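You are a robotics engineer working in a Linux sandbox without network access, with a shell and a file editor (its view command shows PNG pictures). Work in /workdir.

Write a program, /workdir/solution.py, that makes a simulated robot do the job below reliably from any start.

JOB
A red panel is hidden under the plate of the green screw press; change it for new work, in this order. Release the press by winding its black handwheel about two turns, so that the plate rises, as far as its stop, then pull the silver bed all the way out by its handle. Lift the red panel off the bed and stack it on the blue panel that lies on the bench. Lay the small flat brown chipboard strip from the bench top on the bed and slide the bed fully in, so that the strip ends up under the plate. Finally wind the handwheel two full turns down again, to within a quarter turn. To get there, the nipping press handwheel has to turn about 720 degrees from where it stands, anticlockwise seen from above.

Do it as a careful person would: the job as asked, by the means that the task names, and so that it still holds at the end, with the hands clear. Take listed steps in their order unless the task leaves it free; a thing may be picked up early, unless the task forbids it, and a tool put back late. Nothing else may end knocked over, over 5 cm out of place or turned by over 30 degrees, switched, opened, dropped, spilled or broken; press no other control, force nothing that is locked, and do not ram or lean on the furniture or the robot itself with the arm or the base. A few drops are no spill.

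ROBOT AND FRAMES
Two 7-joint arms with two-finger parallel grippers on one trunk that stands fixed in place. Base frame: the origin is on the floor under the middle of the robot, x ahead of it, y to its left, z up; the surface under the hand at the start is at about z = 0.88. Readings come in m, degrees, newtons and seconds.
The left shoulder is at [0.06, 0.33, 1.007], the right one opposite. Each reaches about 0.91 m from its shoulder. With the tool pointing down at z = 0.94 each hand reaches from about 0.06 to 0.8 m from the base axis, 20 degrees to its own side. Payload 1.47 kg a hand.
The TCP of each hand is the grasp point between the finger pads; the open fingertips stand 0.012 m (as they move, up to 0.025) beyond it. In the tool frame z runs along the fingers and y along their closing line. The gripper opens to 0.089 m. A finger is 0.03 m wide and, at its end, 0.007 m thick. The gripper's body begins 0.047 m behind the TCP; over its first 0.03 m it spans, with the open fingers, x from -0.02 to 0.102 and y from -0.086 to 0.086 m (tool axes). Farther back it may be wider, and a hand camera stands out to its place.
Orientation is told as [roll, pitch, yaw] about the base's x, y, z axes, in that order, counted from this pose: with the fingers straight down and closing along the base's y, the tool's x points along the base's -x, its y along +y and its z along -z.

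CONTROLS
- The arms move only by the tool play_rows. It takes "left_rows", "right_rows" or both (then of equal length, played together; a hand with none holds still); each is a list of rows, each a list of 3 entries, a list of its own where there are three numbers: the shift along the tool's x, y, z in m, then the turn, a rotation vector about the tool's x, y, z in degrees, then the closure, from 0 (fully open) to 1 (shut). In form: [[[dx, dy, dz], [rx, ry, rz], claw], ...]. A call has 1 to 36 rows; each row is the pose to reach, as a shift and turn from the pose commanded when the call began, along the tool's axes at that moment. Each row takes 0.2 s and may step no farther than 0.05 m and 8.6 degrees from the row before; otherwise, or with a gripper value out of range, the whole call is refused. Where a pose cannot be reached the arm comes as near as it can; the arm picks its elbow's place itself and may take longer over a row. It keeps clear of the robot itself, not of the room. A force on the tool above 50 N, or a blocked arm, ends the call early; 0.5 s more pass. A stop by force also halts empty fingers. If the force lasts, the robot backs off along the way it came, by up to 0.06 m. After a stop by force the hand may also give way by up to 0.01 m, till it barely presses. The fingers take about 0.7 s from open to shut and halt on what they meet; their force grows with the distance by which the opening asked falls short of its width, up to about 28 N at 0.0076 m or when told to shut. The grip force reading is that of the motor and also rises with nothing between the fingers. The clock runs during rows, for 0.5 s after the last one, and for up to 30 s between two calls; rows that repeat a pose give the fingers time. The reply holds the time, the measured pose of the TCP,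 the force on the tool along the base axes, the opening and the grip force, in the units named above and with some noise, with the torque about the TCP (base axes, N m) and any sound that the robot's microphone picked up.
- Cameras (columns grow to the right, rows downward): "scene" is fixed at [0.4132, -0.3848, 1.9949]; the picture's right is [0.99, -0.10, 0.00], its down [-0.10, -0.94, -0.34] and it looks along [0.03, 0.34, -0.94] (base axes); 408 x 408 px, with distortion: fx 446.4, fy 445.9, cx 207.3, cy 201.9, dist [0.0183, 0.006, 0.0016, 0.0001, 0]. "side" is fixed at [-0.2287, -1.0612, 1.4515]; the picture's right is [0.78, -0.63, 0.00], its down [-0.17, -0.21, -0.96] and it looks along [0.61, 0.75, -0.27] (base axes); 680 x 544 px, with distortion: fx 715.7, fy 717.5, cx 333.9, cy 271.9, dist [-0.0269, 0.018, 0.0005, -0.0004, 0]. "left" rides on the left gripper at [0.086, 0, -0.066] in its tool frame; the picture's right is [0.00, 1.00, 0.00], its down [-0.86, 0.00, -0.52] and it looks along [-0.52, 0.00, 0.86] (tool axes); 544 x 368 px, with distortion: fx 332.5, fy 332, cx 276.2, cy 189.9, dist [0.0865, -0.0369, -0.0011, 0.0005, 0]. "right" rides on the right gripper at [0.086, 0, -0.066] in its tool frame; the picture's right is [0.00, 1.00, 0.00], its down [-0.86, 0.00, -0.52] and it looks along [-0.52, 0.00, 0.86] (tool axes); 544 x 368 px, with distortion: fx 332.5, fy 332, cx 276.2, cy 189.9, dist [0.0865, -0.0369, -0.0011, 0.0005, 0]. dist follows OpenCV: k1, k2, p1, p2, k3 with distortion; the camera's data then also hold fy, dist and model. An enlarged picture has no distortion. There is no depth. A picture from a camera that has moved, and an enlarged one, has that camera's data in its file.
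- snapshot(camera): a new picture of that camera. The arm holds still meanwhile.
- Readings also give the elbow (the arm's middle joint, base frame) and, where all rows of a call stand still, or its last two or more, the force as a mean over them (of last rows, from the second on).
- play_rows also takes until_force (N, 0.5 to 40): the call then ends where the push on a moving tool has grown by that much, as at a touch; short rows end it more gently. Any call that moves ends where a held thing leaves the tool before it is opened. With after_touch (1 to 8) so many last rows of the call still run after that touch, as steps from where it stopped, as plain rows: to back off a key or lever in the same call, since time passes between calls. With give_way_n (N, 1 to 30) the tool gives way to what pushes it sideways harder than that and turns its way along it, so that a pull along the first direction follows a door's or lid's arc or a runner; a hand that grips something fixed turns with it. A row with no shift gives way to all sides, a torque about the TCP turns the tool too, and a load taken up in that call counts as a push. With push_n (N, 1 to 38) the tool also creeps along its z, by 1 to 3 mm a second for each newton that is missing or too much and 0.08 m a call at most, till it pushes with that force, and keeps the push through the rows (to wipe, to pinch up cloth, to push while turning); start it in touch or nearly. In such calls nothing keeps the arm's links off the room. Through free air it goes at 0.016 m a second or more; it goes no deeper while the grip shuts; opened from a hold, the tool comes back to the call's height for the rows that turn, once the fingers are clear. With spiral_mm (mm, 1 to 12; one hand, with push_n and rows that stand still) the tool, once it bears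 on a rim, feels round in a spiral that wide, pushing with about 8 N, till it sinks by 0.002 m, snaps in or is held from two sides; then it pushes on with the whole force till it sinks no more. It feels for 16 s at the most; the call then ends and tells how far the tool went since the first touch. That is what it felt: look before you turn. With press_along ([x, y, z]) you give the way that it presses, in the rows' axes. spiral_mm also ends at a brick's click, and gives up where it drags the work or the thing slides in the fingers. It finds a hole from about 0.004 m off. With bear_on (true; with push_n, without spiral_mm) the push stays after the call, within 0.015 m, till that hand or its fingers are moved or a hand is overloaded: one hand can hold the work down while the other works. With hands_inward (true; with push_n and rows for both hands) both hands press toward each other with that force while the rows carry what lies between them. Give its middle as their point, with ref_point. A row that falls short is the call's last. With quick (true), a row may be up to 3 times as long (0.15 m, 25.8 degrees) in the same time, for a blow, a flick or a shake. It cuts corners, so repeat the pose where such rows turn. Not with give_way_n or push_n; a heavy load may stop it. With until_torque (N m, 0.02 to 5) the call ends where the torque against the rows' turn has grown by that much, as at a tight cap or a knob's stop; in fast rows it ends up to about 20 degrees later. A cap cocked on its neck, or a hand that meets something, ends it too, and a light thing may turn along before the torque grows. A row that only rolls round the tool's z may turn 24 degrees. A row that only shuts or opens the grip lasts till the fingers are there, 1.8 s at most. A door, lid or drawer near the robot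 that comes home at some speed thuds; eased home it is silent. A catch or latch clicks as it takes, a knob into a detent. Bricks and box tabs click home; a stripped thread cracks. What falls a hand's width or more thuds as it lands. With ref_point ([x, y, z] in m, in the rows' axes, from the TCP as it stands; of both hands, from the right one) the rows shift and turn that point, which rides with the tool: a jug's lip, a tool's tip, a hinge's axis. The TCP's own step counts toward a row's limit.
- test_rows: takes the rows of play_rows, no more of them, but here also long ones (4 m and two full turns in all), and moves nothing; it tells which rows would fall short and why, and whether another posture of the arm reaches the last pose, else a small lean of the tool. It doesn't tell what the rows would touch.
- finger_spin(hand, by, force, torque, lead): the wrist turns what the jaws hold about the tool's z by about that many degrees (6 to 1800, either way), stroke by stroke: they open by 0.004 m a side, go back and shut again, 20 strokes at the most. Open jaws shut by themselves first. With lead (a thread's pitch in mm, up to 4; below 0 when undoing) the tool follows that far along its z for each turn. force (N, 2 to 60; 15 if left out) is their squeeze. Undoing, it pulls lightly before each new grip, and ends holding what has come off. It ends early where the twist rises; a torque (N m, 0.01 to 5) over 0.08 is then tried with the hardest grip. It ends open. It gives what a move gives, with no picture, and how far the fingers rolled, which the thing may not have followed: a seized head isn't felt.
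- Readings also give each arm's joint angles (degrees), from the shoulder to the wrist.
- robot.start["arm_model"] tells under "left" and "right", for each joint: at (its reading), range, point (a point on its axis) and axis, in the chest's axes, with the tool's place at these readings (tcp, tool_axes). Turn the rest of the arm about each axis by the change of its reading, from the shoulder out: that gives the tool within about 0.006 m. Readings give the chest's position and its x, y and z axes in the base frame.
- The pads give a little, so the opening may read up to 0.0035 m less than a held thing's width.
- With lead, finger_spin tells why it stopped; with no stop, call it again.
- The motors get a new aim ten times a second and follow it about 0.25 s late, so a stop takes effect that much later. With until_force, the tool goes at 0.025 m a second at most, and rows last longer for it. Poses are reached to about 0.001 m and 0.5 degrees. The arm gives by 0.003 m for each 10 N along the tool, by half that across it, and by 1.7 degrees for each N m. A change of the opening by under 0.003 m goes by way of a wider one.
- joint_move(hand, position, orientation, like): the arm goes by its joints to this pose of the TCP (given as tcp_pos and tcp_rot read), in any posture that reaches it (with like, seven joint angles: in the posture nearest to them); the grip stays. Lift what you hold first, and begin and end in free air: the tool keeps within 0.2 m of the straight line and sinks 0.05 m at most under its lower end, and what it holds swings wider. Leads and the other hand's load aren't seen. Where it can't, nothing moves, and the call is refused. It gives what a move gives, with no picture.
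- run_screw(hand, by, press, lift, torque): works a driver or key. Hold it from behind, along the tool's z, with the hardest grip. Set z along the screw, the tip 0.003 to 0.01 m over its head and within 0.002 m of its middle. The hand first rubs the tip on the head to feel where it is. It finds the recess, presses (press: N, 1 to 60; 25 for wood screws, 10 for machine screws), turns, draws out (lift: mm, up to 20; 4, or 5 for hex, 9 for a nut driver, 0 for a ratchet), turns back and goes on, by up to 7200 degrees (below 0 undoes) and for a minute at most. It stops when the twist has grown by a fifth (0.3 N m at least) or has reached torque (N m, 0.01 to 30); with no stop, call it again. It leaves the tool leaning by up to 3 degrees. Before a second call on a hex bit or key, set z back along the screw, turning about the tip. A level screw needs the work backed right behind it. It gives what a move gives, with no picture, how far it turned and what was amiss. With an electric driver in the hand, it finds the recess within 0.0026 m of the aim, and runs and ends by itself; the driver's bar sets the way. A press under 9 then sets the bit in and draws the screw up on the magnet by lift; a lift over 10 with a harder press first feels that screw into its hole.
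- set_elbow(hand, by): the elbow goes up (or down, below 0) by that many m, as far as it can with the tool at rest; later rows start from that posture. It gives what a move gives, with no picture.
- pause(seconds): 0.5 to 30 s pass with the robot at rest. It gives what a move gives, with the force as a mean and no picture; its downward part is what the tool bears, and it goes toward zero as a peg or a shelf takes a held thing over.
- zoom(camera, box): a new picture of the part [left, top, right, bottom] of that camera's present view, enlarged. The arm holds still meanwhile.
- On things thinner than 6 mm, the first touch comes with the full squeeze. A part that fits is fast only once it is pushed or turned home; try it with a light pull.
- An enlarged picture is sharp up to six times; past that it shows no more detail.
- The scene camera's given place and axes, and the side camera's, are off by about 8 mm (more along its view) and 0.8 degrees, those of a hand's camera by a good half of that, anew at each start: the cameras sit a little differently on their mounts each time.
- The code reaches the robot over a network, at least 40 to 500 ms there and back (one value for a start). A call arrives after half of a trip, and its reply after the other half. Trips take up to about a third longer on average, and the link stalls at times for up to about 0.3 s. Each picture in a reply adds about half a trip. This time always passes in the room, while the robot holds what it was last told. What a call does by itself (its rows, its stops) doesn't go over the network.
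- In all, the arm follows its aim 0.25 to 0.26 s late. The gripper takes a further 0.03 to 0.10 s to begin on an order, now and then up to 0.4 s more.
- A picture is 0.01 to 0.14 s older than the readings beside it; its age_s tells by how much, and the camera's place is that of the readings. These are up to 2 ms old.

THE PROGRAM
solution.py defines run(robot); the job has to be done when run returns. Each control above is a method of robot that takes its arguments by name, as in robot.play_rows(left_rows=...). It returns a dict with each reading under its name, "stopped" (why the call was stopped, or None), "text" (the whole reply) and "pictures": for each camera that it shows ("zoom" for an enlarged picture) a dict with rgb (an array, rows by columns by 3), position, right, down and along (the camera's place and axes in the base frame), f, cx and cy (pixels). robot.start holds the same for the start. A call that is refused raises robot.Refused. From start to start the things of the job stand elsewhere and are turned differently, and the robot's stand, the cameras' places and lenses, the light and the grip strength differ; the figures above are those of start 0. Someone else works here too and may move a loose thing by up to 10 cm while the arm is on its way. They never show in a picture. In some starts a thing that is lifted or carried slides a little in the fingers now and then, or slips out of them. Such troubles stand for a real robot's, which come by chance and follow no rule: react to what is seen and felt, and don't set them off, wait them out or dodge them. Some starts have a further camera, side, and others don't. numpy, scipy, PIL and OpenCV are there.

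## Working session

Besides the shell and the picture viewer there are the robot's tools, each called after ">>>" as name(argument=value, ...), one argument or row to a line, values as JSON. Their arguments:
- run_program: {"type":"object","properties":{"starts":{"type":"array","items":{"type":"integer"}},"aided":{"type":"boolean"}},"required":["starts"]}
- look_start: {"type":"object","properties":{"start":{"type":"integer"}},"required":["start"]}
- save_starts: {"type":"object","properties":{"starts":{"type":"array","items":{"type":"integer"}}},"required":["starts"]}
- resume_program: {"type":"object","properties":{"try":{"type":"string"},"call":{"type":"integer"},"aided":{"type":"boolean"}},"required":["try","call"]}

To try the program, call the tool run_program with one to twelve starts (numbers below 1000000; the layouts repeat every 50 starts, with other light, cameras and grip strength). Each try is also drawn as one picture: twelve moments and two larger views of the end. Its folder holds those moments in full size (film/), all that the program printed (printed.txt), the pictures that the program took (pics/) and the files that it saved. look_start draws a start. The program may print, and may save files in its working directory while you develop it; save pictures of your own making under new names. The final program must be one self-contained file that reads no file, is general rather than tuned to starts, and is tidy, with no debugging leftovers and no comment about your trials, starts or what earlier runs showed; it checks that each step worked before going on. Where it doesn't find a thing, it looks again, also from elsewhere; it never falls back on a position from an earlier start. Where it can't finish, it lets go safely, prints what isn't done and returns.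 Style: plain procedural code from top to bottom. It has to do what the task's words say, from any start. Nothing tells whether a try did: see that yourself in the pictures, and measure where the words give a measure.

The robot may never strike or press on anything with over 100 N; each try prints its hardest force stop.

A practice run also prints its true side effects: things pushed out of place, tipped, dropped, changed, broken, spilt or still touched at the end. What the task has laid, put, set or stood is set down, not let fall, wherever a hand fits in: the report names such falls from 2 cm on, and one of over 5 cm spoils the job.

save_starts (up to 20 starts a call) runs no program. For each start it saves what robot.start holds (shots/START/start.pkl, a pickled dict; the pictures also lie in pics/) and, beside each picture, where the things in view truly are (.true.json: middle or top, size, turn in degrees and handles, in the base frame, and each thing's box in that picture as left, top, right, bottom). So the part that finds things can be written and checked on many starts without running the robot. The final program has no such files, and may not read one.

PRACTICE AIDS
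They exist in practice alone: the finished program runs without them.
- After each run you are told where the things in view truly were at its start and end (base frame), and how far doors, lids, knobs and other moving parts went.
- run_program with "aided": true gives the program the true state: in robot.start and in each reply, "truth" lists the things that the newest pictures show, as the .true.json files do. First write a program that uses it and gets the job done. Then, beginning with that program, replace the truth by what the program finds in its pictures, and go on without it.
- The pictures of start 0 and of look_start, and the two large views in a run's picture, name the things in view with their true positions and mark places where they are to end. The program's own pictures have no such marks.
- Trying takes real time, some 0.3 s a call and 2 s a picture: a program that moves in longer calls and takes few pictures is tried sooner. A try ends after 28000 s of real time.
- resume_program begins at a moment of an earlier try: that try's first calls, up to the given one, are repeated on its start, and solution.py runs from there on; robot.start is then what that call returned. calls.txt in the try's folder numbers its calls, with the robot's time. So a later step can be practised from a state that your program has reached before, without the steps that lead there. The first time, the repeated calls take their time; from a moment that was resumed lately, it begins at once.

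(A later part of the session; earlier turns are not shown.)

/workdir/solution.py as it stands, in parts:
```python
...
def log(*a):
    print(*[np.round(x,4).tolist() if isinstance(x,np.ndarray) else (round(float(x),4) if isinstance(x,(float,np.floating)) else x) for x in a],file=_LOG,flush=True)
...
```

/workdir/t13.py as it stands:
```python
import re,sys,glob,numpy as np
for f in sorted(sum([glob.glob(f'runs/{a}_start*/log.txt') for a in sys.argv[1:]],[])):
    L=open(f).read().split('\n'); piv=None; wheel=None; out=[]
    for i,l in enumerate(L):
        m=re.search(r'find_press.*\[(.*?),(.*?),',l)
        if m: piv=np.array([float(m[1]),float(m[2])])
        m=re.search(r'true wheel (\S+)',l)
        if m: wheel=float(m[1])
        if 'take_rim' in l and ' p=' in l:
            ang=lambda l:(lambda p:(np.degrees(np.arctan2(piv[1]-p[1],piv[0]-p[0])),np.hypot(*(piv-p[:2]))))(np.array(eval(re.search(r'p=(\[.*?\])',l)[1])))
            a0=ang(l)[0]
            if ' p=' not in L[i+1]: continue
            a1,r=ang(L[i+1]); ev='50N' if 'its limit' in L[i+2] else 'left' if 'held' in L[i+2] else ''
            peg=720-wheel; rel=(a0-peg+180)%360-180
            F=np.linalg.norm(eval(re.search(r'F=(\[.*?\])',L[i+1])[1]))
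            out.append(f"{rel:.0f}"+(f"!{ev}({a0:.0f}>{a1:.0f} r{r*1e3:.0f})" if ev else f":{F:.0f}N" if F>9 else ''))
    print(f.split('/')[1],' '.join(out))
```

>>> run_program(
  starts=[1,2,4,5,6,7,9,11,16,18,12,15],
  aided=true,
)

```text
start 1: the program ran to its end; ended at 388 s after 186 calls; force stops 0; side effects: none; picture: runs/018_start1/film.png
truly, at the start (base frame, m): nipping press handwheel middle [0.733, 0.02, 1.146], turned to 719.6 degrees (shut 0.0, open 1080.0); nipping press bed middle [0.707, 0.02, 0.917], slid to 0.0 (shut 0.0, open 0.15); paper-faced lid panel middle [0.411, -0.272, 0.885], turned -123.0 degrees; chipboard offcut middle [0.471, 0.141, 0.882], turned -169.0 degrees
truly, at the end (base frame, m): nipping press handwheel middle [0.733, 0.02, 1.146], turned to 719.2 degrees (shut 0.0, open 1080.0); nipping press bed middle [0.707, 0.02, 0.917], slid to 0.0 (shut 0.0, open 0.15); paper-faced lid panel middle [0.412, -0.273, 0.895], turned -124.0 degrees; paper-faced lid panel middle [0.411, -0.272, 0.885], turned -123.0 degrees; chipboard offcut middle [0.748, 0.02, 0.925], turned -180.0 degrees; foil press switch middle [0.683, 0.385, 1.108], turned to -8.0 degrees (shut -8.0, open 8.0); foil press dial middle [0.678, 0.462, 1.108], turned to -60.0 degrees (shut -60.0, open 60.0); foil press lever middle [0.78, 0.333, 1.26], turned to -0.0 degrees (shut 0.0, open 60.0); sanding block middle [0.62, -0.42, 0.895], turned 0.0 degrees; hot foil head middle [0.745, 0.424, 1.008], slid to -0.0 (shut 0.0, open 0.04); paste brush middle [0.68, -0.335, 0.888], turned 0.0 degrees; foil press bed middle [0.707, 0.43, 0.917], slid to 0.0 (shut 0.0, open 0.15); empty tape core middle [0.595, -0.53, 0.889],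 turned -90.0 degrees
truly, parts that move: nipping press handwheel turns from 0 (shut) to 1080 (open) degrees: 719.6 at the start, -0 to 719.6 on the way, 719.2 at the end; nipping press bed slides from 0 (shut) to 150 (open) mm: 0 at the start, 0 to 150 on the way, 0 at the end; foil press switch turns from -8 (shut) to 8 (open) degrees: -8 at the start, -8 to -8 on the way, -8 at the end; foil press dial turns from -60 (shut) to 60 (open) degrees: -60 at the start, -60 to -60 on the way, -60 at the end; foil press lever turns from 0 (shut) to 60 (open) degrees: -0 at the start, -0 to -0 on the way, -0 at the end; hot foil head slides from 0 (shut) to 40 (open) mm: -0 at the start, -0 to -0 on the way, -0 at the end; foil press bed slides from 0 (shut) to 150 (open) mm: 0 at the start, 0 to 0 on the way, 0 at the end; nipping press platen slides from 0 (shut) to 27 (open) mm: 18 at the start, 0 to 18 on the way, 18 at the end
The job is done.

start 2: the program ran to its end; ended at 488 s after 209 calls; force stops 0; side effects: none; picture: runs/018_start2/film.png
truly, at the start (base frame, m): nipping press handwheel middle [0.783, 0.02, 1.146], turned to 719.6 degrees (shut 0.0, open 1080.0); nipping press bed middle [0.757, 0.02, 0.917], slid to 0.0 (shut 0.0, open 0.15); paper-faced lid panel middle [0.795, 0.02, 0.927], turned -90.0 degrees; paper-faced lid panel middle [0.505, -0.296, 0.885], turned 177.0 degrees; chipboard offcut middle [0.457, 0.036, 0.882], turned 54.0 degrees
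truly, at the end (base frame, m): nipping press handwheel middle [0.783, 0.02, 1.146], turned to 719.2 degrees (shut 0.0, open 1080.0); nipping press bed middle [0.757, 0.02, 0.917], slid to -0.0 (shut 0.0, open 0.15); paper-faced lid panel middle [0.507, -0.299, 0.895], turned -33.0 degrees; paper-faced lid panel middle [0.505, -0.296, 0.885], turned 177.0 degrees; chipboard offcut middle [0.796, 0.02, 0.925], turned 0.0 degrees; foil press switch middle [0.733, 0.385, 1.108], turned to -8.0 degrees (shut -8.0, open 8.0); foil press dial middle [0.728, 0.462, 1.108], turned to -60.0 degrees (shut -60.0, open 60.0); paper-faced lid panel middle [0.65, 0.24, 0.885], turned 0.0 degrees; foil press lever middle [0.83, 0.333, 1.26], turned to -0.0 degrees (shut 0.0, open 60.0); sanding block middle [0.67, -0.42, 0.895], turned 0.0 degrees; hot foil head middle [0.795, 0.424, 1.008], slid to -0.0 (shut 0.0, open 0.04)
truly, parts that move: nipping press handwheel turns from 0 (shut) to 1080 (open) degrees: 719.6 at the start, -0 to 719.6 on the way, 719.2 at the end; nipping press bed slides from 0 (shut) to 150 (open) mm: 0 at the start, 0 to 150 on the way, -0 at the end; foil press switch turns from -8 (shut) to 8 (open) degrees: -8 at the start, -8 to -8 on the way, -8 at the end; foil press dial turns from -60 (shut) to 60 (open) degrees: -60 at the start, -60 to -60 on the way, -60 at the end; foil press lever turns from 0 (shut) to 60 (open) degrees: -0 at the start, -0 to -0 on the way, -0 at the end; hot foil head slides from 0 (shut) to 40 (open) mm: -0 at the start, -0 to -0 on the way, -0 at the end; panels drawer slides from 0 (shut) to 340 (open) mm: 0 at the start, 0 to 0 on the way, 0 at the end; nipping press platen slides from 0 (shut) to 27 (open) mm: 18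 at the start, 0 to 18 on the way, 18 at the end
The job is done.

start 4: the program ran to its end; ended at 499 s after 217 calls; force stops 0; side effects: none; picture: runs/018_start4/film.png
truly, at the start (base frame, m): nipping press handwheel middle [0.733, 0.07, 1.146], turned to 719.6 degrees (shut 0.0, open 1080.0); nipping press bed middle [0.707, 0.07, 0.917], slid to 0.0 (shut 0.0, open 0.15); paper-faced lid panel middle [0.745, 0.07, 0.927], turned -90.0 degrees; paper-faced lid panel middle [0.367, -0.096, 0.885], turned 49.0 degrees; chipboard offcut middle [0.317, 0.244, 0.882], turned 7.0 degrees
truly, at the end (base frame, m): nipping press handwheel middle [0.733, 0.069, 1.146], turned to 713.3 degrees (shut 0.0, open 1080.0); nipping press bed middle [0.707, 0.07, 0.917], slid to -0.0 (shut 0.0, open 0.15); paper-faced lid panel middle [0.368, -0.096, 0.895], turned -131.0 degrees; paper-faced lid panel middle [0.367, -0.096, 0.885], turned 49.0 degrees; chipboard offcut middle [0.746, 0.069, 0.925], turned 0.0 degrees; foil press switch middle [0.683, 0.435, 1.108], turned to -8.0 degrees (shut -8.0, open 8.0); foil press dial middle [0.678, 0.512, 1.108], turned to -60.0 degrees (shut -60.0, open 60.0); foil press lever middle [0.78, 0.383, 1.26], turned to -0.0 degrees (shut 0.0, open 60.0); paper-faced lid panel middle [0.584, 0.29, 0.885], turned 0.0 degrees; sanding block middle [0.62, -0.37, 0.895], turned 0.0 degrees; empty tape core middle [0.595, -0.48, 0.889], turned -90.0 degrees; paste brush middle [0.68, -0.285, 0.888], turned 0.0 degrees; hot foil head middle [0.745, 0.474, 1.008], slid to -0.0 (shut 0.0, open 0.04)
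truly, parts that move: nipping press handwheel turns from 0 (shut) to 1080 (open) degrees: 719.6 at the start, -0 to 719.6 on the way, 713.3 at the end; nipping press bed slides from 0 (shut) to 150 (open) mm: 0 at the start, 0 to 150 on the way, -0 at the end; foil press switch turns from -8 (shut) to 8 (open) degrees: -8 at the start, -8 to -8 on the way, -8 at the end; foil press dial turns from -60 (shut) to 60 (open) degrees: -60 at the start, -60 to -60 on the way, -60 at the end; foil press lever turns from 0 (shut) to 60 (open) degrees: -0 at the start, -0 to -0 on the way, -0 at the end; hot foil head slides from 0 (shut) to 40 (open) mm: -0 at the start, -0 to -0 on the way, -0 at the end; nipping press platen slides from 0 (shut) to 27 (open) mm: 18 at the start, 0 to 18 on the way, 17.8 at the end; panels drawer slides from 0 (shut) to 340 (open) mm: 0 at the start, 0 to 0 on the way, 0 at the end
The job is done.

start 5: the program ran to its end; ended at 522 s after 242 calls; force stops 0; side effects: none; picture: runs/018_start5/film.png
truly, at the start (base frame, m): nipping press handwheel middle [0.783, 0.02, 1.146], turned to 719.6 degrees (shut 0.0, open 1080.0); nipping press bed middle [0.757, 0.02, 0.917], slid to 0.0 (shut 0.0, open 0.15); paper-faced lid panel middle [0.795, 0.02, 0.927], turned -90.0 degrees; paper-faced lid panel middle [0.447, -0.107, 0.885], turned 166.0 degrees; chipboard offcut middle [0.396, 0.455, 0.882], turned 49.0 degrees
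truly, at the end (base frame, m): nipping press handwheel middle [0.783, 0.02, 1.146], turned to 720.0 degrees (shut 0.0, open 1080.0); nipping press bed middle [0.757, 0.02, 0.917], slid to -0.0 (shut 0.0, open 0.15); paper-faced lid panel middle [0.446, -0.107, 0.895], turned 166.0 degrees; paper-faced lid panel middle [0.447, -0.107, 0.885], turned 166.0 degrees; chipboard offcut middle [0.797, 0.021, 0.925], turned 0.0 degrees; foil press switch middle [0.733, 0.385, 1.108], turned to -8.0 degrees (shut -8.0, open 8.0); foil press dial middle [0.728, 0.462, 1.108], turned to -60.0 degrees (shut -60.0, open 60.0); paper-faced lid panel middle [0.62, 0.24, 0.885], turned 0.0 degrees; foil press lever middle [0.83, 0.333, 1.26], turned to -0.0 degrees (shut 0.0, open 60.0); sanding block middle [0.67, -0.42, 0.895], turned 0.0 degrees; hot foil head middle [0.795, 0.424, 1.008], slid to -0.0 (shut 0.0, open 0.04)
truly, parts that move: nipping press handwheel turns from 0 (shut) to 1080 (open) degrees: 719.6 at the start, -0 to 720 on the way, 720 at the end; nipping press bed slides from 0 (shut) to 150 (open) mm: 0 at the start, 0 to 150 on the way, -0 at the end; foil press switch turns from -8 (shut) to 8 (open) degrees: -8 at the start, -8 to -8 on the way, -8 at the end; foil press dial turns from -60 (shut) to 60 (open) degrees: -60 at the start, -60 to -60 on the way, -60 at the end; foil press lever turns from 0 (shut) to 60 (open) degrees: -0 at the start, -0 to -0 on the way, -0 at the end; hot foil head slides from 0 (shut) to 40 (open) mm: -0 at the start, -0 to -0 on the way, -0 at the end; panels drawer slides from 0 (shut) to 340 (open) mm: 0 at the start, 0 to 0 on the way, 0 at the end; nipping press platen slides from 0 (shut) to 27 (open) mm: 18 at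 the start, 0 to 18 on the way, 18 at the end
The job is done.

start 6: the program ran to its end; ended at 387 s after 184 calls; force stops 0; side effects: none; picture: runs/018_start6/film.png
truly, at the start (base frame, m): nipping press handwheel middle [0.733, -0.03, 1.146], turned to 719.6 degrees (shut 0.0, open 1080.0); nipping press bed middle [0.707, -0.03, 0.917], slid to 0.0 (shut 0.0, open 0.15); paper-faced lid panel middle [0.745, -0.03, 0.927], turned -90.0 degrees; paper-faced lid panel middle [0.307, -0.093, 0.885], turned 108.0 degrees; chipboard offcut middle [0.368, 0.095, 0.882], turned -145.0 degrees
truly, at the end (base frame, m): nipping press handwheel middle [0.733, -0.029, 1.146], turned to 723.1 degrees (shut 0.0, open 1080.0); nipping press bed middle [0.707, -0.03, 0.917], slid to -0.0 (shut 0.0, open 0.15); paper-faced lid panel middle [0.306, -0.093, 0.895], turned -71.0 degrees; paper-faced lid panel middle [0.307, -0.093, 0.885], turned 108.0 degrees; chipboard offcut middle [0.747, -0.03, 0.925], turned 180.0 degrees; foil press switch middle [0.683, 0.335, 1.108], turned to -8.0 degrees (shut -8.0, open 8.0); foil press dial middle [0.678, 0.412, 1.108], turned to -60.0 degrees (shut -60.0, open 60.0); foil press lever middle [0.78, 0.283, 1.26], turned to -0.0 degrees (shut 0.0, open 60.0); paper-faced lid panel middle [0.588, 0.19, 0.885], turned 0.0 degrees; hot foil head middle [0.745, 0.374, 1.008], slid to -0.0 (shut 0.0, open 0.04); sanding block middle [0.62, -0.47, 0.895], turned 0.0 degrees; foil press bed middle [0.707, 0.38, 0.917], slid to 0.0 (shut 0.0, open 0.15); paste brush middle [0.68, -0.385, 0.888], turned 0.0 degrees
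truly, parts that move: nipping press handwheel turns from 0 (shut) to 1080 (open) degrees: 719.6 at the start, -0 to 723.1 on the way, 723.1 at the end; nipping press bed slides from 0 (shut) to 150 (open) mm: 0 at the start, 0 to 150 on the way, -0 at the end; foil press switch turns from -8 (shut) to 8 (open) degrees: -8 at the start, -8 to -8 on the way, -8 at the end; foil press dial turns from -60 (shut) to 60 (open) degrees: -60 at the start, -60 to -60 on the way, -60 at the end; foil press lever turns from 0 (shut) to 60 (open) degrees: -0 at the start, -0 to -0 on the way, -0 at the end; hot foil head slides from 0 (shut) to 40 (open) mm: -0 at the start, -0 to -0 on the way, -0 at the end; foil press bed slides from 0 (shut) to 150 (open) mm: 0 at the start, 0 to 0 on the way, 0 at the end; nipping press platen slides from 0 (shut) to 27 (open) mm: 18 at the start, 0 to 18.1 on the way, 18.1 at the end
The job is done.

start 7: the program ran to its end; ended at 397 s after 187 calls; force stops 0; side effects: none; picture: runs/018_start7/film.png
truly, at the start (base frame, m): nipping press handwheel middle [0.783, -0.03, 1.146], turned to 719.6 degrees (shut 0.0, open 1080.0); nipping press bed middle [0.757, -0.03, 0.917], slid to 0.0 (shut 0.0, open 0.15); paper-faced lid panel middle [0.795, -0.03, 0.927], turned -90.0 degrees; paper-faced lid panel middle [0.412, -0.04, 0.885], turned 89.0 degrees; chipboard offcut middle [0.404, 0.135, 0.882], turned -25.0 degrees
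truly, at the end (base frame, m): nipping press handwheel middle [0.783, -0.03, 1.146], turned to 718.8 degrees (shut 0.0, open 1080.0); nipping press bed middle [0.757, -0.03, 0.917], slid to 0.0 (shut 0.0, open 0.15); paper-faced lid panel middle [0.414, -0.04, 0.895], turned -91.0 degrees; paper-faced lid panel middle [0.412, -0.04, 0.885], turned 89.0 degrees; chipboard offcut middle [0.797, -0.031, 0.925], turned 0.0 degrees; foil press switch middle [0.733, 0.335, 1.108], turned to -8.0 degrees (shut -8.0, open 8.0); foil press dial middle [0.728, 0.412, 1.108], turned to -60.0 degrees (shut -60.0, open 60.0); foil press lever middle [0.83, 0.283, 1.26], turned to -0.0 degrees (shut 0.0, open 60.0); hot foil head middle [0.795, 0.374, 1.008], slid to -0.0 (shut 0.0, open 0.04); sanding block middle [0.67, -0.47, 0.895], turned 0.0 degrees
truly, parts that move: nipping press handwheel turns from 0 (shut) to 1080 (open) degrees: 719.6 at the start, -0 to 719.6 on the way, 718.8 at the end; nipping press bed slides from 0 (shut) to 150 (open) mm: 0 at the start, 0 to 150 on the way, 0 at the end; foil press switch turns from -8 (shut) to 8 (open) degrees: -8 at the start, -8 to -8 on the way, -8 at the end; foil press dial turns from -60 (shut) to 60 (open) degrees: -60 at the start, -60 to -60 on the way, -60 at the end; foil press lever turns from 0 (shut) to 60 (open) degrees: -0 at the start, -0 to -0 on the way, -0 at the end; hot foil head slides from 0 (shut) to 40 (open) mm: -0 at the start, -0 to -0 on the way, -0 at the end; panels drawer slides from 0 (shut) to 340 (open) mm: 0 at the start, 0 to 0 on the way, 0 at the end; nipping press platen slides from 0 (shut) to 27 (open) mm: 18 at the start, 0 to 18 on the way, 18 at the end
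The job is done.

start 9: the program ran to its end; ended at 592 s after 270 calls; force stops 0; side effects: none; picture: runs/018_start9/film.png
truly, at the start (base frame, m): nipping press handwheel middle [0.783, 0.07, 1.146], turned to 719.6 degrees (shut 0.0, open 1080.0); nipping press bed middle [0.757, 0.07, 0.917], slid to 0.0 (shut 0.0, open 0.15); paper-faced lid panel middle [0.795, 0.07, 0.927], turned -90.0 degrees; paper-faced lid panel middle [0.371, 0.107, 0.885], turned 136.0 degrees; chipboard offcut middle [0.428, 0.332, 0.882], turned 68.0 degrees
truly, at the end (base frame, m): nipping press handwheel middle [0.783, 0.069, 1.146], turned to 716.9 degrees (shut 0.0, open 1080.0); nipping press bed middle [0.757, 0.07, 0.917], slid to -0.0 (shut 0.0, open 0.15); paper-faced lid panel middle [0.405, 0.062, 0.895], turned 138.0 degrees; paper-faced lid panel middle [0.404, 0.064, 0.885], turned 136.0 degrees; chipboard offcut middle [0.802, 0.073, 0.925], turned 0.0 degrees; foil press switch middle [0.733, 0.435, 1.108], turned to -8.0 degrees (shut -8.0, open 8.0); foil press dial middle [0.728, 0.512, 1.108], turned to -60.0 degrees (shut -60.0, open 60.0); sanding block middle [0.67, -0.37, 0.895], turned 0.0 degrees; foil press lever middle [0.83, 0.383, 1.26], turned to -0.0 degrees (shut 0.0, open 60.0); empty tape core middle [0.645, -0.48, 0.889], turned -90.0 degrees
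truly, parts that move: nipping press handwheel turns from 0 (shut) to 1080 (open) degrees: 719.6 at the start, -0 to 719.6 on the way, 716.9 at the end; nipping press bed slides from 0 (shut) to 150 (open) mm: 0 at the start, 0 to 150 on the way, -0 at the end; foil press switch turns from -8 (shut) to 8 (open) degrees: -8 at the start, -8 to -8 on the way, -8 at the end; foil press dial turns from -60 (shut) to 60 (open) degrees: -60 at the start, -60 to -60 on the way, -60 at the end; foil press lever turns from 0 (shut) to 60 (open) degrees: -0 at the start, -0 to -0 on the way, -0 at the end; panels drawer slides from 0 (shut) to 340 (open) mm: 0 at the start, 0 to 0 on the way, 0 at the end; nipping press platen slides from 0 (shut) to 27 (open) mm: 18 at the start, 0 to 18 on the way, 17.9 at the end; tape drawer slides from 0 (shut) to 340 (open) mm: 0 at the start, 0 to 0 on the way, 0 at the end
The job is done.

start 11: the program ran to its end; ended at 421 s after 198 calls; force stops 0; side effects: none; picture: runs/018_start11/film.png
truly, at the start (base frame, m): nipping press handwheel middle [0.783, 0.02, 1.146], turned to 719.6 degrees (shut 0.0, open 1080.0); nipping press bed middle [0.757, 0.02, 0.917], slid to 0.0 (shut 0.0, open 0.15); paper-faced lid panel middle [0.795, 0.02, 0.927], turned -90.0 degrees; paper-faced lid panel middle [0.535, -0.241, 0.885], turned -90.0 degrees; chipboard offcut middle [0.456, 0.075, 0.882], turned 25.0 degrees
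truly, at the end (base frame, m): nipping press handwheel middle [0.783, 0.02, 1.146], turned to 718.7 degrees (shut 0.0, open 1080.0); nipping press bed middle [0.757, 0.02, 0.917], slid to -0.0 (shut 0.0, open 0.15); paper-faced lid panel middle [0.536, -0.242, 0.895], turned -91.0 degrees; paper-faced lid panel middle [0.535, -0.241, 0.885], turned -90.0 degrees; chipboard offcut middle [0.797, 0.019, 0.925], turned 0.0 degrees; foil press switch middle [0.733, 0.385, 1.108], turned to -8.0 degrees (shut -8.0, open 8.0); foil press dial middle [0.728, 0.462, 1.108], turned to -60.0 degrees (shut -60.0, open 60.0); paper-faced lid panel middle [0.638, 0.24, 0.885], turned 0.0 degrees; foil press lever middle [0.83, 0.333, 1.26], turned to -0.0 degrees (shut 0.0, open 60.0); sanding block middle [0.67, -0.42, 0.895], turned 0.0 degrees; hot foil head middle [0.795, 0.424, 1.008], slid to -0.0 (shut 0.0, open 0.04)
truly, parts that move: nipping press handwheel turns from 0 (shut) to 1080 (open) degrees: 719.6 at the start, -0 to 719.6 on the way, 718.7 at the end; nipping press bed slides from 0 (shut) to 150 (open) mm: 0 at the start, 0 to 150 on the way, -0 at the end; foil press switch turns from -8 (shut) to 8 (open) degrees: -8 at the start, -8 to -8 on the way, -8 at the end; foil press dial turns from -60 (shut) to 60 (open) degrees: -60 at the start, -60 to -60 on the way, -60 at the end; foil press lever turns from 0 (shut) to 60 (open) degrees: -0 at the start, -0 to -0 on the way, -0 at the end; hot foil head slides from 0 (shut) to 40 (open) mm: -0 at the start, -0 to -0 on the way, -0 at the end; panels drawer slides from 0 (shut) to 340 (open) mm: 0 at the start, 0 to 0 on the way, 0 at the end; nipping press platen slides from 0 (shut) to 27 (open) mm: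 18 at the start, 0 to 18 on the way, 18 at the end
The job is done.

start 16: the program ran to its end; ended at 501 s after 236 calls; force stops 0; side effects: none; picture: runs/018_start16/film.png
truly, at the start (base frame, m): nipping press handwheel middle [0.733, 0.02, 1.146], turned to 719.6 degrees (shut 0.0, open 1080.0); nipping press bed middle [0.707, 0.02, 0.917], slid to 0.0 (shut 0.0, open 0.15); paper-faced lid panel middle [0.745, 0.02, 0.927], turned -90.0 degrees; paper-faced lid panel middle [0.494, 0.041, 0.885], turned -103.0 degrees; chipboard offcut middle [0.42, 0.219, 0.882], turned 70.0 degrees
truly, at the end (base frame, m): nipping press handwheel middle [0.733, 0.02, 1.146], turned to 719.1 degrees (shut 0.0, open 1080.0); nipping press bed middle [0.707, 0.02, 0.917], slid to 0.0 (shut 0.0, open 0.15); paper-faced lid panel middle [0.494, 0.042, 0.895], turned -104.0 degrees; paper-faced lid panel middle [0.494, 0.041, 0.885], turned -103.0 degrees; chipboard offcut middle [0.747, 0.02, 0.925], turned 0.0 degrees; foil press switch middle [0.683, 0.385, 1.108], turned to -8.0 degrees (shut -8.0, open 8.0); foil press dial middle [0.678, 0.462, 1.108], turned to -60.0 degrees (shut -60.0, open 60.0); foil press lever middle [0.78, 0.333, 1.26], turned to -0.0 degrees (shut 0.0, open 60.0); paper-faced lid panel middle [0.62, 0.24, 0.885], turned 0.0 degrees; sanding block middle [0.62, -0.42, 0.895], turned 0.0 degrees; hot foil head middle [0.745, 0.424, 1.008], slid to -0.0 (shut 0.0, open 0.04); paste brush middle [0.68, -0.335, 0.888], turned 0.0 degrees; foil press bed middle [0.707, 0.43, 0.917], slid to 0.0 (shut 0.0, open 0.15); empty tape core middle [0.595, -0.53, 0.889], turned -90.0 degrees
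truly, parts that move: nipping press handwheel turns from 0 (shut) to 1080 (open) degrees: 719.6 at the start, -0 to 719.6 on the way, 719.1 at the end; nipping press bed slides from 0 (shut) to 150 (open) mm: 0 at the start, 0 to 150 on the way, 0 at the end; foil press switch turns from -8 (shut) to 8 (open) degrees: -8 at the start, -8 to -8 on the way, -8 at the end; foil press dial turns from -60 (shut) to 60 (open) degrees: -60 at the start, -60 to -60 on the way, -60 at the end; foil press lever turns from 0 (shut) to 60 (open) degrees: -0 at the start, -0 to -0 on the way, -0 at the end; hot foil head slides from 0 (shut) to 40 (open) mm: -0 at the start, -0 to -0 on the way, -0 at the end; foil press bed slides from 0 (shut) to 150 (open) mm: 0 at the start, 0 to 0 on the way, 0 at the end; nipping press platen slides from 0 (shut) to 27 (open) mm: 18 at the start, 0 to 18 on the way, 18 at the end
The job is done.

start 18: the program ran to its end; ended at 583 s after 279 calls; force stops 0; side effects: none; picture: runs/018_start18/film.png
truly, at the start (base frame, m): nipping press handwheel middle [0.783, 0.07, 1.146], turned to 719.6 degrees (shut 0.0, open 1080.0); nipping press bed middle [0.757, 0.07, 0.917], slid to 0.0 (shut 0.0, open 0.15); paper-faced lid panel middle [0.795, 0.07, 0.927], turned -90.0 degrees; paper-faced lid panel middle [0.488, 0.047, 0.885], turned 176.0 degrees; chipboard offcut middle [0.426, 0.408, 0.882], turned 10.0 degrees
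truly, at the end (base frame, m): nipping press handwheel middle [0.783, 0.07, 1.146], turned to 720.3 degrees (shut 0.0, open 1080.0); nipping press bed middle [0.757, 0.07, 0.917], slid to 0.0 (shut 0.0, open 0.15); paper-faced lid panel middle [0.487, 0.046, 0.895], turned -4.0 degrees; paper-faced lid panel middle [0.488, 0.047, 0.885], turned 176.0 degrees; chipboard offcut middle [0.797, 0.069, 0.925], turned 0.0 degrees; foil press switch middle [0.733, 0.435, 1.108], turned to -8.0 degrees (shut -8.0, open 8.0); foil press dial middle [0.728, 0.512, 1.108], turned to -60.0 degrees (shut -60.0, open 60.0); sanding block middle [0.67, -0.37, 0.895], turned 0.0 degrees; foil press lever middle [0.83, 0.383, 1.26], turned to -0.0 degrees (shut 0.0, open 60.0); empty tape core middle [0.645, -0.48, 0.889], turned -90.0 degrees
truly, parts that move: nipping press handwheel turns from 0 (shut) to 1080 (open) degrees: 719.6 at the start, 0.1 to 720.3 on the way, 720.3 at the end; nipping press bed slides from 0 (shut) to 150 (open) mm: 0 at the start, 0 to 150 on the way, 0 at the end; foil press switch turns from -8 (shut) to 8 (open) degrees: -8 at the start, -8 to -8 on the way, -8 at the end; foil press dial turns from -60 (shut) to 60 (open) degrees: -60 at the start, -60 to -60 on the way, -60 at the end; foil press lever turns from 0 (shut) to 60 (open) degrees: -0 at the start, -0 to -0 on the way, -0 at the end; panels drawer slides from 0 (shut) to 340 (open) mm: 0 at the start, 0 to 0 on the way, 0 at the end; nipping press platen slides from 0 (shut) to 27 (open) mm: 18 at the start, 0 to 18 on the way, 18 at the end; tape drawer slides from 0 (shut) to 340 (open) mm: 0 at the start, 0 to 0 on the way, 0 at the end
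The job is done.

start 12: the program ran to its end; ended at 445 s after 210 calls; force stops 0; side effects: none; picture: runs/018_start12/film.png
truly, at the start (base frame, m): nipping press handwheel middle [0.733, -0.03, 1.146], turned to 719.6 degrees (shut 0.0, open 1080.0); nipping press bed middle [0.707, -0.03, 0.917], slid to 0.0 (shut 0.0, open 0.15); paper-faced lid panel middle [0.745, -0.03, 0.927], turned -90.0 degrees; paper-faced lid panel middle [0.318, -0.435, 0.885], turned 1.0 degrees; chipboard offcut middle [0.433, 0.28, 0.882], turned -68.0 degrees
truly, at the end (base frame, m): nipping press handwheel middle [0.733, -0.03, 1.146], turned to 718.4 degrees (shut 0.0, open 1080.0); nipping press bed middle [0.707, -0.03, 0.917], slid to -0.0 (shut 0.0, open 0.15); paper-faced lid panel middle [0.319, -0.434, 0.895], turned 1.0 degrees; paper-faced lid panel middle [0.318, -0.435, 0.885], turned 1.0 degrees; chipboard offcut middle [0.748, -0.031, 0.925], turned 0.0 degrees; foil press switch middle [0.683, 0.335, 1.108], turned to -8.0 degrees (shut -8.0, open 8.0); foil press dial middle [0.678, 0.412, 1.108], turned to -60.0 degrees (shut -60.0, open 60.0); foil press lever middle [0.78, 0.283, 1.26], turned to -0.0 degrees (shut 0.0, open 60.0); paper-faced lid panel middle [0.571, 0.19, 0.885], turned 0.0 degrees; hot foil head middle [0.745, 0.374, 1.008], slid to -0.0 (shut 0.0, open 0.04); sanding block middle [0.62, -0.47, 0.895], turned 0.0 degrees; foil press bed middle [0.707, 0.38, 0.917], slid to 0.0 (shut 0.0, open 0.15); paste brush middle [0.68, -0.385, 0.888], turned 0.0 degrees
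truly, parts that move: nipping press handwheel turns from 0 (shut) to 1080 (open) degrees: 719.6 at the start, -0 to 719.6 on the way, 718.4 at the end; nipping press bed slides from 0 (shut) to 150 (open) mm: 0 at the start, 0 to 150 on the way, -0 at the end; foil press switch turns from -8 (shut) to 8 (open) degrees: -8 at the start, -8 to -8 on the way, -8 at the end; foil press dial turns from -60 (shut) to 60 (open) degrees: -60 at the start, -60 to -60 on the way, -60 at the end; foil press lever turns from 0 (shut) to 60 (open) degrees: -0 at the start, -0 to -0 on the way, -0 at the end; hot foil head slides from 0 (shut) to 40 (open) mm: -0 at the start, -0 to -0 on the way, -0 at the end; foil press bed slides from 0 (shut) to 150 (open) mm: 0 at the start, 0 to 0 on the way, 0 at the end; nipping press platen slides from 0 (shut) to 27 (open) mm: 18 at the start, 0 to 18 on the way, 18 at the end
The job is done.

start 15: the program ran to its end; ended at 501 s after 237 calls; force stops 0; side effects: none; picture: runs/018_start15/film.png
truly, at the start (base frame, m): nipping press handwheel middle [0.733, 0.02, 1.146], turned to 719.6 degrees (shut 0.0, open 1080.0); nipping press bed middle [0.707, 0.02, 0.917], slid to 0.0 (shut 0.0, open 0.15); paper-faced lid panel middle [0.364, 0.078, 0.885], turned 8.0 degrees; chipboard offcut middle [0.39, 0.179, 0.882], turned 88.0 degrees; nipping press bed plate top [0.745, 0.02, 0.922], turned -90.0 degrees
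truly, at the end (base frame, m): nipping press handwheel middle [0.733, 0.019, 1.146], turned to 718.3 degrees (shut 0.0, open 1080.0); nipping press bed middle [0.707, 0.02, 0.917], slid to -0.0 (shut 0.0, open 0.15); paper-faced lid panel middle [0.365, 0.079, 0.895], turned 8.0 degrees; paper-faced lid panel middle [0.364, 0.078, 0.885], turned 8.0 degrees; chipboard offcut middle [0.747, 0.022, 0.925], turned 0.0 degrees; nipping press bed plate top [0.745, 0.02, 0.922], turned -90.0 degrees; foil press switch middle [0.683, 0.385, 1.108], turned to -8.0 degrees (shut -8.0, open 8.0); foil press lever middle [0.78, 0.333, 1.26], turned to -0.0 degrees (shut 0.0, open 60.0); paper-faced lid panel middle [0.607, 0.24, 0.885], turned 0.0 degrees; sanding block middle [0.62, -0.42, 0.895], turned 0.0 degrees; hot foil head middle [0.745, 0.424, 1.008], slid to -0.0 (shut 0.0, open 0.04); paste brush middle [0.68, -0.335, 0.888], turned 0.0 degrees; foil press bed middle [0.707, 0.43, 0.917], slid to 0.0 (shut 0.0, open 0.15); empty tape core middle [0.595, -0.53, 0.889], turned -90.0 degrees
truly, parts that move: nipping press handwheel turns from 0 (shut) to 1080 (open) degrees: 719.6 at the start, -0 to 719.6 on the way, 718.3 at the end; nipping press bed slides from 0 (shut) to 150 (open) mm: 0 at the start, 0 to 150 on the way, -0 at the end; foil press switch turns from -8 (shut) to 8 (open) degrees: -8 at the start, -8 to -8 on the way, -8 at the end; foil press lever turns from 0 (shut) to 60 (open) degrees: -0 at the start, -0 to -0 on the way, -0 at the end; hot foil head slides from 0 (shut) to 40 (open) mm: -0 at the start, -0 to -0 on the way, -0 at the end; foil press bed slides from 0 (shut) to 150 (open) mm: 0 at the start, 0 to 0 on the way, 0 at the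 end; nipping press platen slides from 0 (shut) to 27 (open) mm: 18 at the start, 0 to 18 on the way, 18 at the end
The job is done.
```

```bash
cd /workdir; cp solution.py v/good_018.py; python3 t13.py 018 | sed -E 's/ -?[0-9]+( |$)/ /g; s/ -?[0-9]+( |$)/ /g'; cat > lg.sh <<'E'
# short story of a run: lg.sh run
grep -E "TRUE|## (seek|next_move|find_again|stray|touch)|held thing|its limit|reach|REFUSED|blocked" runs/$1/log.txt | grep -v "panels drawer" | sed -E 's/ +## //; s/ +TRUE /  T /; s/paper-faced lid /P/; s/chipboard offcut/S/; s/middle=//g; s/ clear=/ c/g; s/ share=/ s/g; s/\.([0-9]{3})[0-9]/.\1/g; s/yaw=(-?[0-9]+)\.[0-9]+/\1/g' | cut -c1-170
E
sh lg.sh 018_start9; echo; sh lg.sh 018_start2 | grep -vE "touch|stray"
```

```text
018_start1 -119:11N 162:11N 84!left(-40>-4 r107) -37:11N -117:12N 33:13N -161 115 -165!left(41>0 r104) -126!left(39>-6 r104) 
018_start11 -41:11N -119:11N 163:11N 84:12N 33:11N -43:11N -121:11N 159!left(-40>5 r107) 40 121!left(41>23 r101) -33 -150!left(40>16 r104) 
018_start12 -41!left(-40>-9 r102) 44 -118!left(-40>-12 r107) 132!left(-41>-7 r106) 40 123:9N -32:14N -71 -33:11N
018_start15 87!left(-40>5 r106) 40:9N -38!left(-39>7 r107) 33!left(-38>17 r105) 116 41!left(40>-7 r103) 165!left(41>10 r105) -84!left(41>12 r99) 
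018_start16 164!left(-40>2 r108) 39!left(-40>2 r106) 33!left(-2>33 r100) -116!left(-40>-13 r104) 33 118!left(40>23 r101) -36 -78 
018_start18 168!left(-39>-5 r105) 33:10N -42:10N 163:9N 84!left(-39>-5 r104) 41!left(41>-2 r101) -45 -161 
018_start2 -40:13N -118:10N 164:11N 33:11N -43:10N -123:11N 33:9N -159 -79!left(40>-2 r104) -158 
018_start4 -40:11N 88!left(-40>-18 r104) 33:12N 70!left(-41>4 r105) 120!left(41>-5 r104) 164!left(39>-7 r104) -69!left(40>17 r101) -167 -86!left(40>13 r106) -57!left(41>-0 r106) -42!left(13>-4 r102) 
018_start5 -41!left(-41>-0 r105) -82:12N -162:13N 117:11N 37:10N -44:10N 74:10N 41!left(41>15 r101) 143!left(41>7 r102) 46 -77!left(39>3 r105) 
018_start6 88 160 40!left(40>-9 r106) 177:11N -102!left(40>-1 r108) -33:12N 45:10N -153!left(39>1 r108) 
018_start7 90!left(-40>-9 r103) -125 -40 120!left(39>-9 r107) 172!left(40>11 r106) -34:11N -70 -32:10N
018_start9 -119:10N 161:13N 83!left(-39>5 r107) 35:11N -47!left(-41>-0 r106) -90!left(-40>15 r105) -147:13N 133:12N 54!left(-39>6 r106) 121!left(40>9 r105) -43!left(42>20 r103) -149 
  T P [0.371, 0.107, 0.885] 136.0 0
  T S [0.428, 0.332, 0.882] 68.0 0
    > stopped in row 6 (right hand): the held thing left the tool; the commanded pose is now the measured one
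    > stopped in row 6 (right hand): the held thing left the tool; the commanded pose is now the measured one
    > stopped in row 7 (right hand): the held thing left the tool; the commanded pose is now the measured one
    > stopped in row 6 (right hand): the held thing left the tool; the commanded pose is now the measured one
seek 6.9s -> {blue={[0.371,0.106,0.890] -44 c0.756 s0.784} red=None strip={[0.429,0.331,0.884] -22 c0.990 s1.000}}
seek 6.5s -> {blue={[0.371,0.106,0.890] -44 c0.755 s0.791} red=None strip={[0.429,0.331,0.884] -22 c0.988 s1.000}}
  T P [0.645, 0.07, 0.927] -90.0 0
seek 9.7s -> {blue={[0.371,0.107,0.890] -44 c0.738 s0.784} red={[0.645,0.069,0.932] 89 c0.998 s0.634} strip={[0.429,0.331,0.884] -22 c0.995 s1.000}}
stray_blue 0.0s -> 0.000
stray_blue 0.0s -> 0.000
next_move 3.1s -> {hold={span=0.160 left=20 right=20} goal={[0.432,-0.130,0.890] yaw=45 c0.998 s0.634}}
find_again 0.2s -> {[0.645,0.069,0.932] 90 c0.990 s0.948}
  T P [0.433, -0.131, 0.885] -135.0 0
seek 6.5s -> {blue={[0.370,0.106,0.890] -44 c0.909 s0.761} red={[0.434,-0.131,0.890] 44 c1.000 s1.000} strip={[0.429,0.331,0.884] -22 c0.991 s1.000}}
stray_blue 0.0s -> 0.000
stray_blue 0.0s -> 0.000
next_move 1.2s -> {hold={span=0.110 left=20 right=20} goal={[0.370,0.106,0.900] -44 c0.909 s0.761}}
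find_again 0.3s -> {[0.435,-0.131,0.890] 44 c0.951 s0.724}
  T P [0.371, 0.107, 0.895] 137.0 0
  T P [0.404, 0.064, 0.885] 136.0 0
seek 6.0s -> {blue=None red={[0.371,0.106,0.900] -43 c0.924 s0.769} strip={[0.429,0.331,0.884] -22 c0.996 s1.000}}
stray_blue 0.0s -> 0.211
seek 15.0s -> {blue={[0.403,0.063,0.890] -43 c0.689 s0.410} red={[0.371,0.106,0.900] -43 c0.919 s0.769} strip={[0.429,0.331,0.884] -22 c0.997 s1.000}}
stray_blue 0.1s -> 0.000
next_move 0.5s -> 0.090
seek 8.5s -> {blue=None red={[0.371,0.106,0.900] -43 c0.994 s0.910} strip={[0.429,0.331,0.884] -22 c0.997 s1.000}}
stray_blue 0.1s -> 0.000
stray_blue 0.1s -> 0.000
next_move 0.5s -> {hold={span=0.110 left=20 right=20} goal={[0.403,0.063,0.900] -43 c0.689 s0.410}}
find_again 0.2s -> {[0.370,0.106,0.900] -43 c1.000 s0.739}
  T P [0.405, 0.062, 0.895] 138.0 0
seek 7.8s -> {blue=None red={[0.405,0.061,0.900] -42 c1.000 s0.716} strip={[0.429,0.331,0.884] -22 c0.998 s1.000}}
stray_blue 0.0s -> 0.000
stray_blue 0.0s -> 0.000
seek 6.2s -> {blue=None red={[0.405,0.062,0.900] -42 c0.941 s0.657} strip={[0.429,0.331,0.884] -22 c0.996 s1.000}}
find_again 0.2s -> {[0.428,0.331,0.884] -22 c0.956 s1.000}
touch_down 0.0s -> -0.001
touch_down 0.0s -> 0.003
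  T S [0.652, 0.073, 0.925] 0.0 0
seek 5.2s -> {blue=None red={[0.405,0.061,0.900] -42 c0.935 s0.657} strip={[0.652,0.071,0.926] -90 c0.981 s1.000}}
    > stopped in row 5 (right hand): the held thing left the tool; the commanded pose is now the measured one
    > stopped in row 4 (right hand): the held thing left the tool; the commanded pose is now the measured one

  T P [0.505, -0.296, 0.885] 177.0 0
  T S [0.457, 0.036, 0.882] 54.0 0
  T P [0.65, 0.24, 0.885] 0.0 0
seek 4.7s -> {blue={[0.506,-0.296,0.890] -2 c0.994 s1.000} red=None strip={[0.458,0.035,0.884] -35 c0.998 s1.000}}
seek 5.3s -> {blue={[0.506,-0.296,0.890] -2 c0.993 s1.000} red=None strip={[0.458,0.035,0.884] -36 c0.998 s1.000}}
find_again 0.2s -> {[0.458,0.035,0.884] -36 c1.000 s0.938}
    > stopped in row 16 (left hand): the held thing left the tool; the commanded pose is now the measured one
  T S [0.497, 0.216, 0.882] 60.0 0
seek 6.6s -> {blue={[0.507,-0.296,0.890] -2 c0.992 s1.000} red=None strip={[0.499,0.215,0.884] -30 c0.944 s1.000}}
  T P [0.645, 0.02, 0.927] -90.0 0
seek 7.0s -> {blue={[0.506,-0.296,0.890] -2 c0.990 s1.000} red={[0.646,0.020,0.932] 89 c1.000 s0.642} strip={[0.499,0.215,0.884] -30 c0.896 s1.000}}
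next_move 11.8s -> {hold={span=0.160 left=20 right=20} goal={[0.506,-0.296,0.900] -32 c0.990 s1.000}}
find_again 0.2s -> {[0.646,0.019,0.932] 89 c1.000 s0.933}
  T P [0.507, -0.299, 0.895] -33.0 0
seek 6.5s -> {blue={[0.506,-0.296,0.890] -2 c0.954 s0.425} red={[0.508,-0.299,0.900] -32 c1.000 s1.000} strip={[0.499,0.215,0.884] -30 c0.894 s1.000}}
next_move 1.0s -> None
seek 5.5s -> {blue={[0.506,-0.296,0.890] -2 c0.956 s0.425} red={[0.508,-0.299,0.900] -32 c1.000 s1.000} strip={[0.498,0.215,0.884] -29 c0.886 s1.000}}
find_again 0.2s -> {[0.498,0.215,0.884] -29 c1.000 s0.938}
    > stopped in row 14 (left hand): the held thing left the tool; the commanded pose is now the measured one
  T S [0.526, 0.18, 0.882] 33.0 0
seek 5.9s -> {blue={[0.507,-0.296,0.890] -2 c0.963 s0.418} red={[0.508,-0.299,0.900] -32 c1.000 s1.000} strip={[0.527,0.18,0.884] -56 c0.867 s1.000}}
find_again 0.2s -> {[0.526,0.179,0.884] -56 c0.994 s1.000}
  T S [0.646, 0.02, 0.925] 0.0 0
seek 5.6s -> {blue={[0.506,-0.296,0.890] -2 c0.958 s0.418} red={[0.508,-0.299,0.900] -32 c1.000 s1.000} strip={[0.647,0.020,0.926] 89 c0.984 s1.000}}
    > stopped in row 6 (right hand): the held thing left the tool; the commanded pose is now the measured one
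```

```bash
cd /workdir && ls && wc -l p[0-9]_*.py
```

```text
__pycache__
build.sh
dev.py
e.py
kin.py
lg.sh
lib0.py
mont.py
off.py
p1_motion.py
p2_camera.py
p3_find.py
p4_press.py
p5_room.py
p6_panel.py
p7_strip.py
p8_run.py
pics
runs
shots
solution.py
start0
sub.py
t1.py
t10.py
t11.py
t12.py
t13.py
t2.py
t3.py
t4.py
t5.py
t6.py
t7.py
t8.py
t9.py
tab.py
v
  220 p1_motion.py
  130 p2_camera.py
  244 p3_find.py
  225 p4_press.py
   96 p5_room.py
  205 p6_panel.py
  180 p7_strip.py
   57 p8_run.py
 1357 total
```

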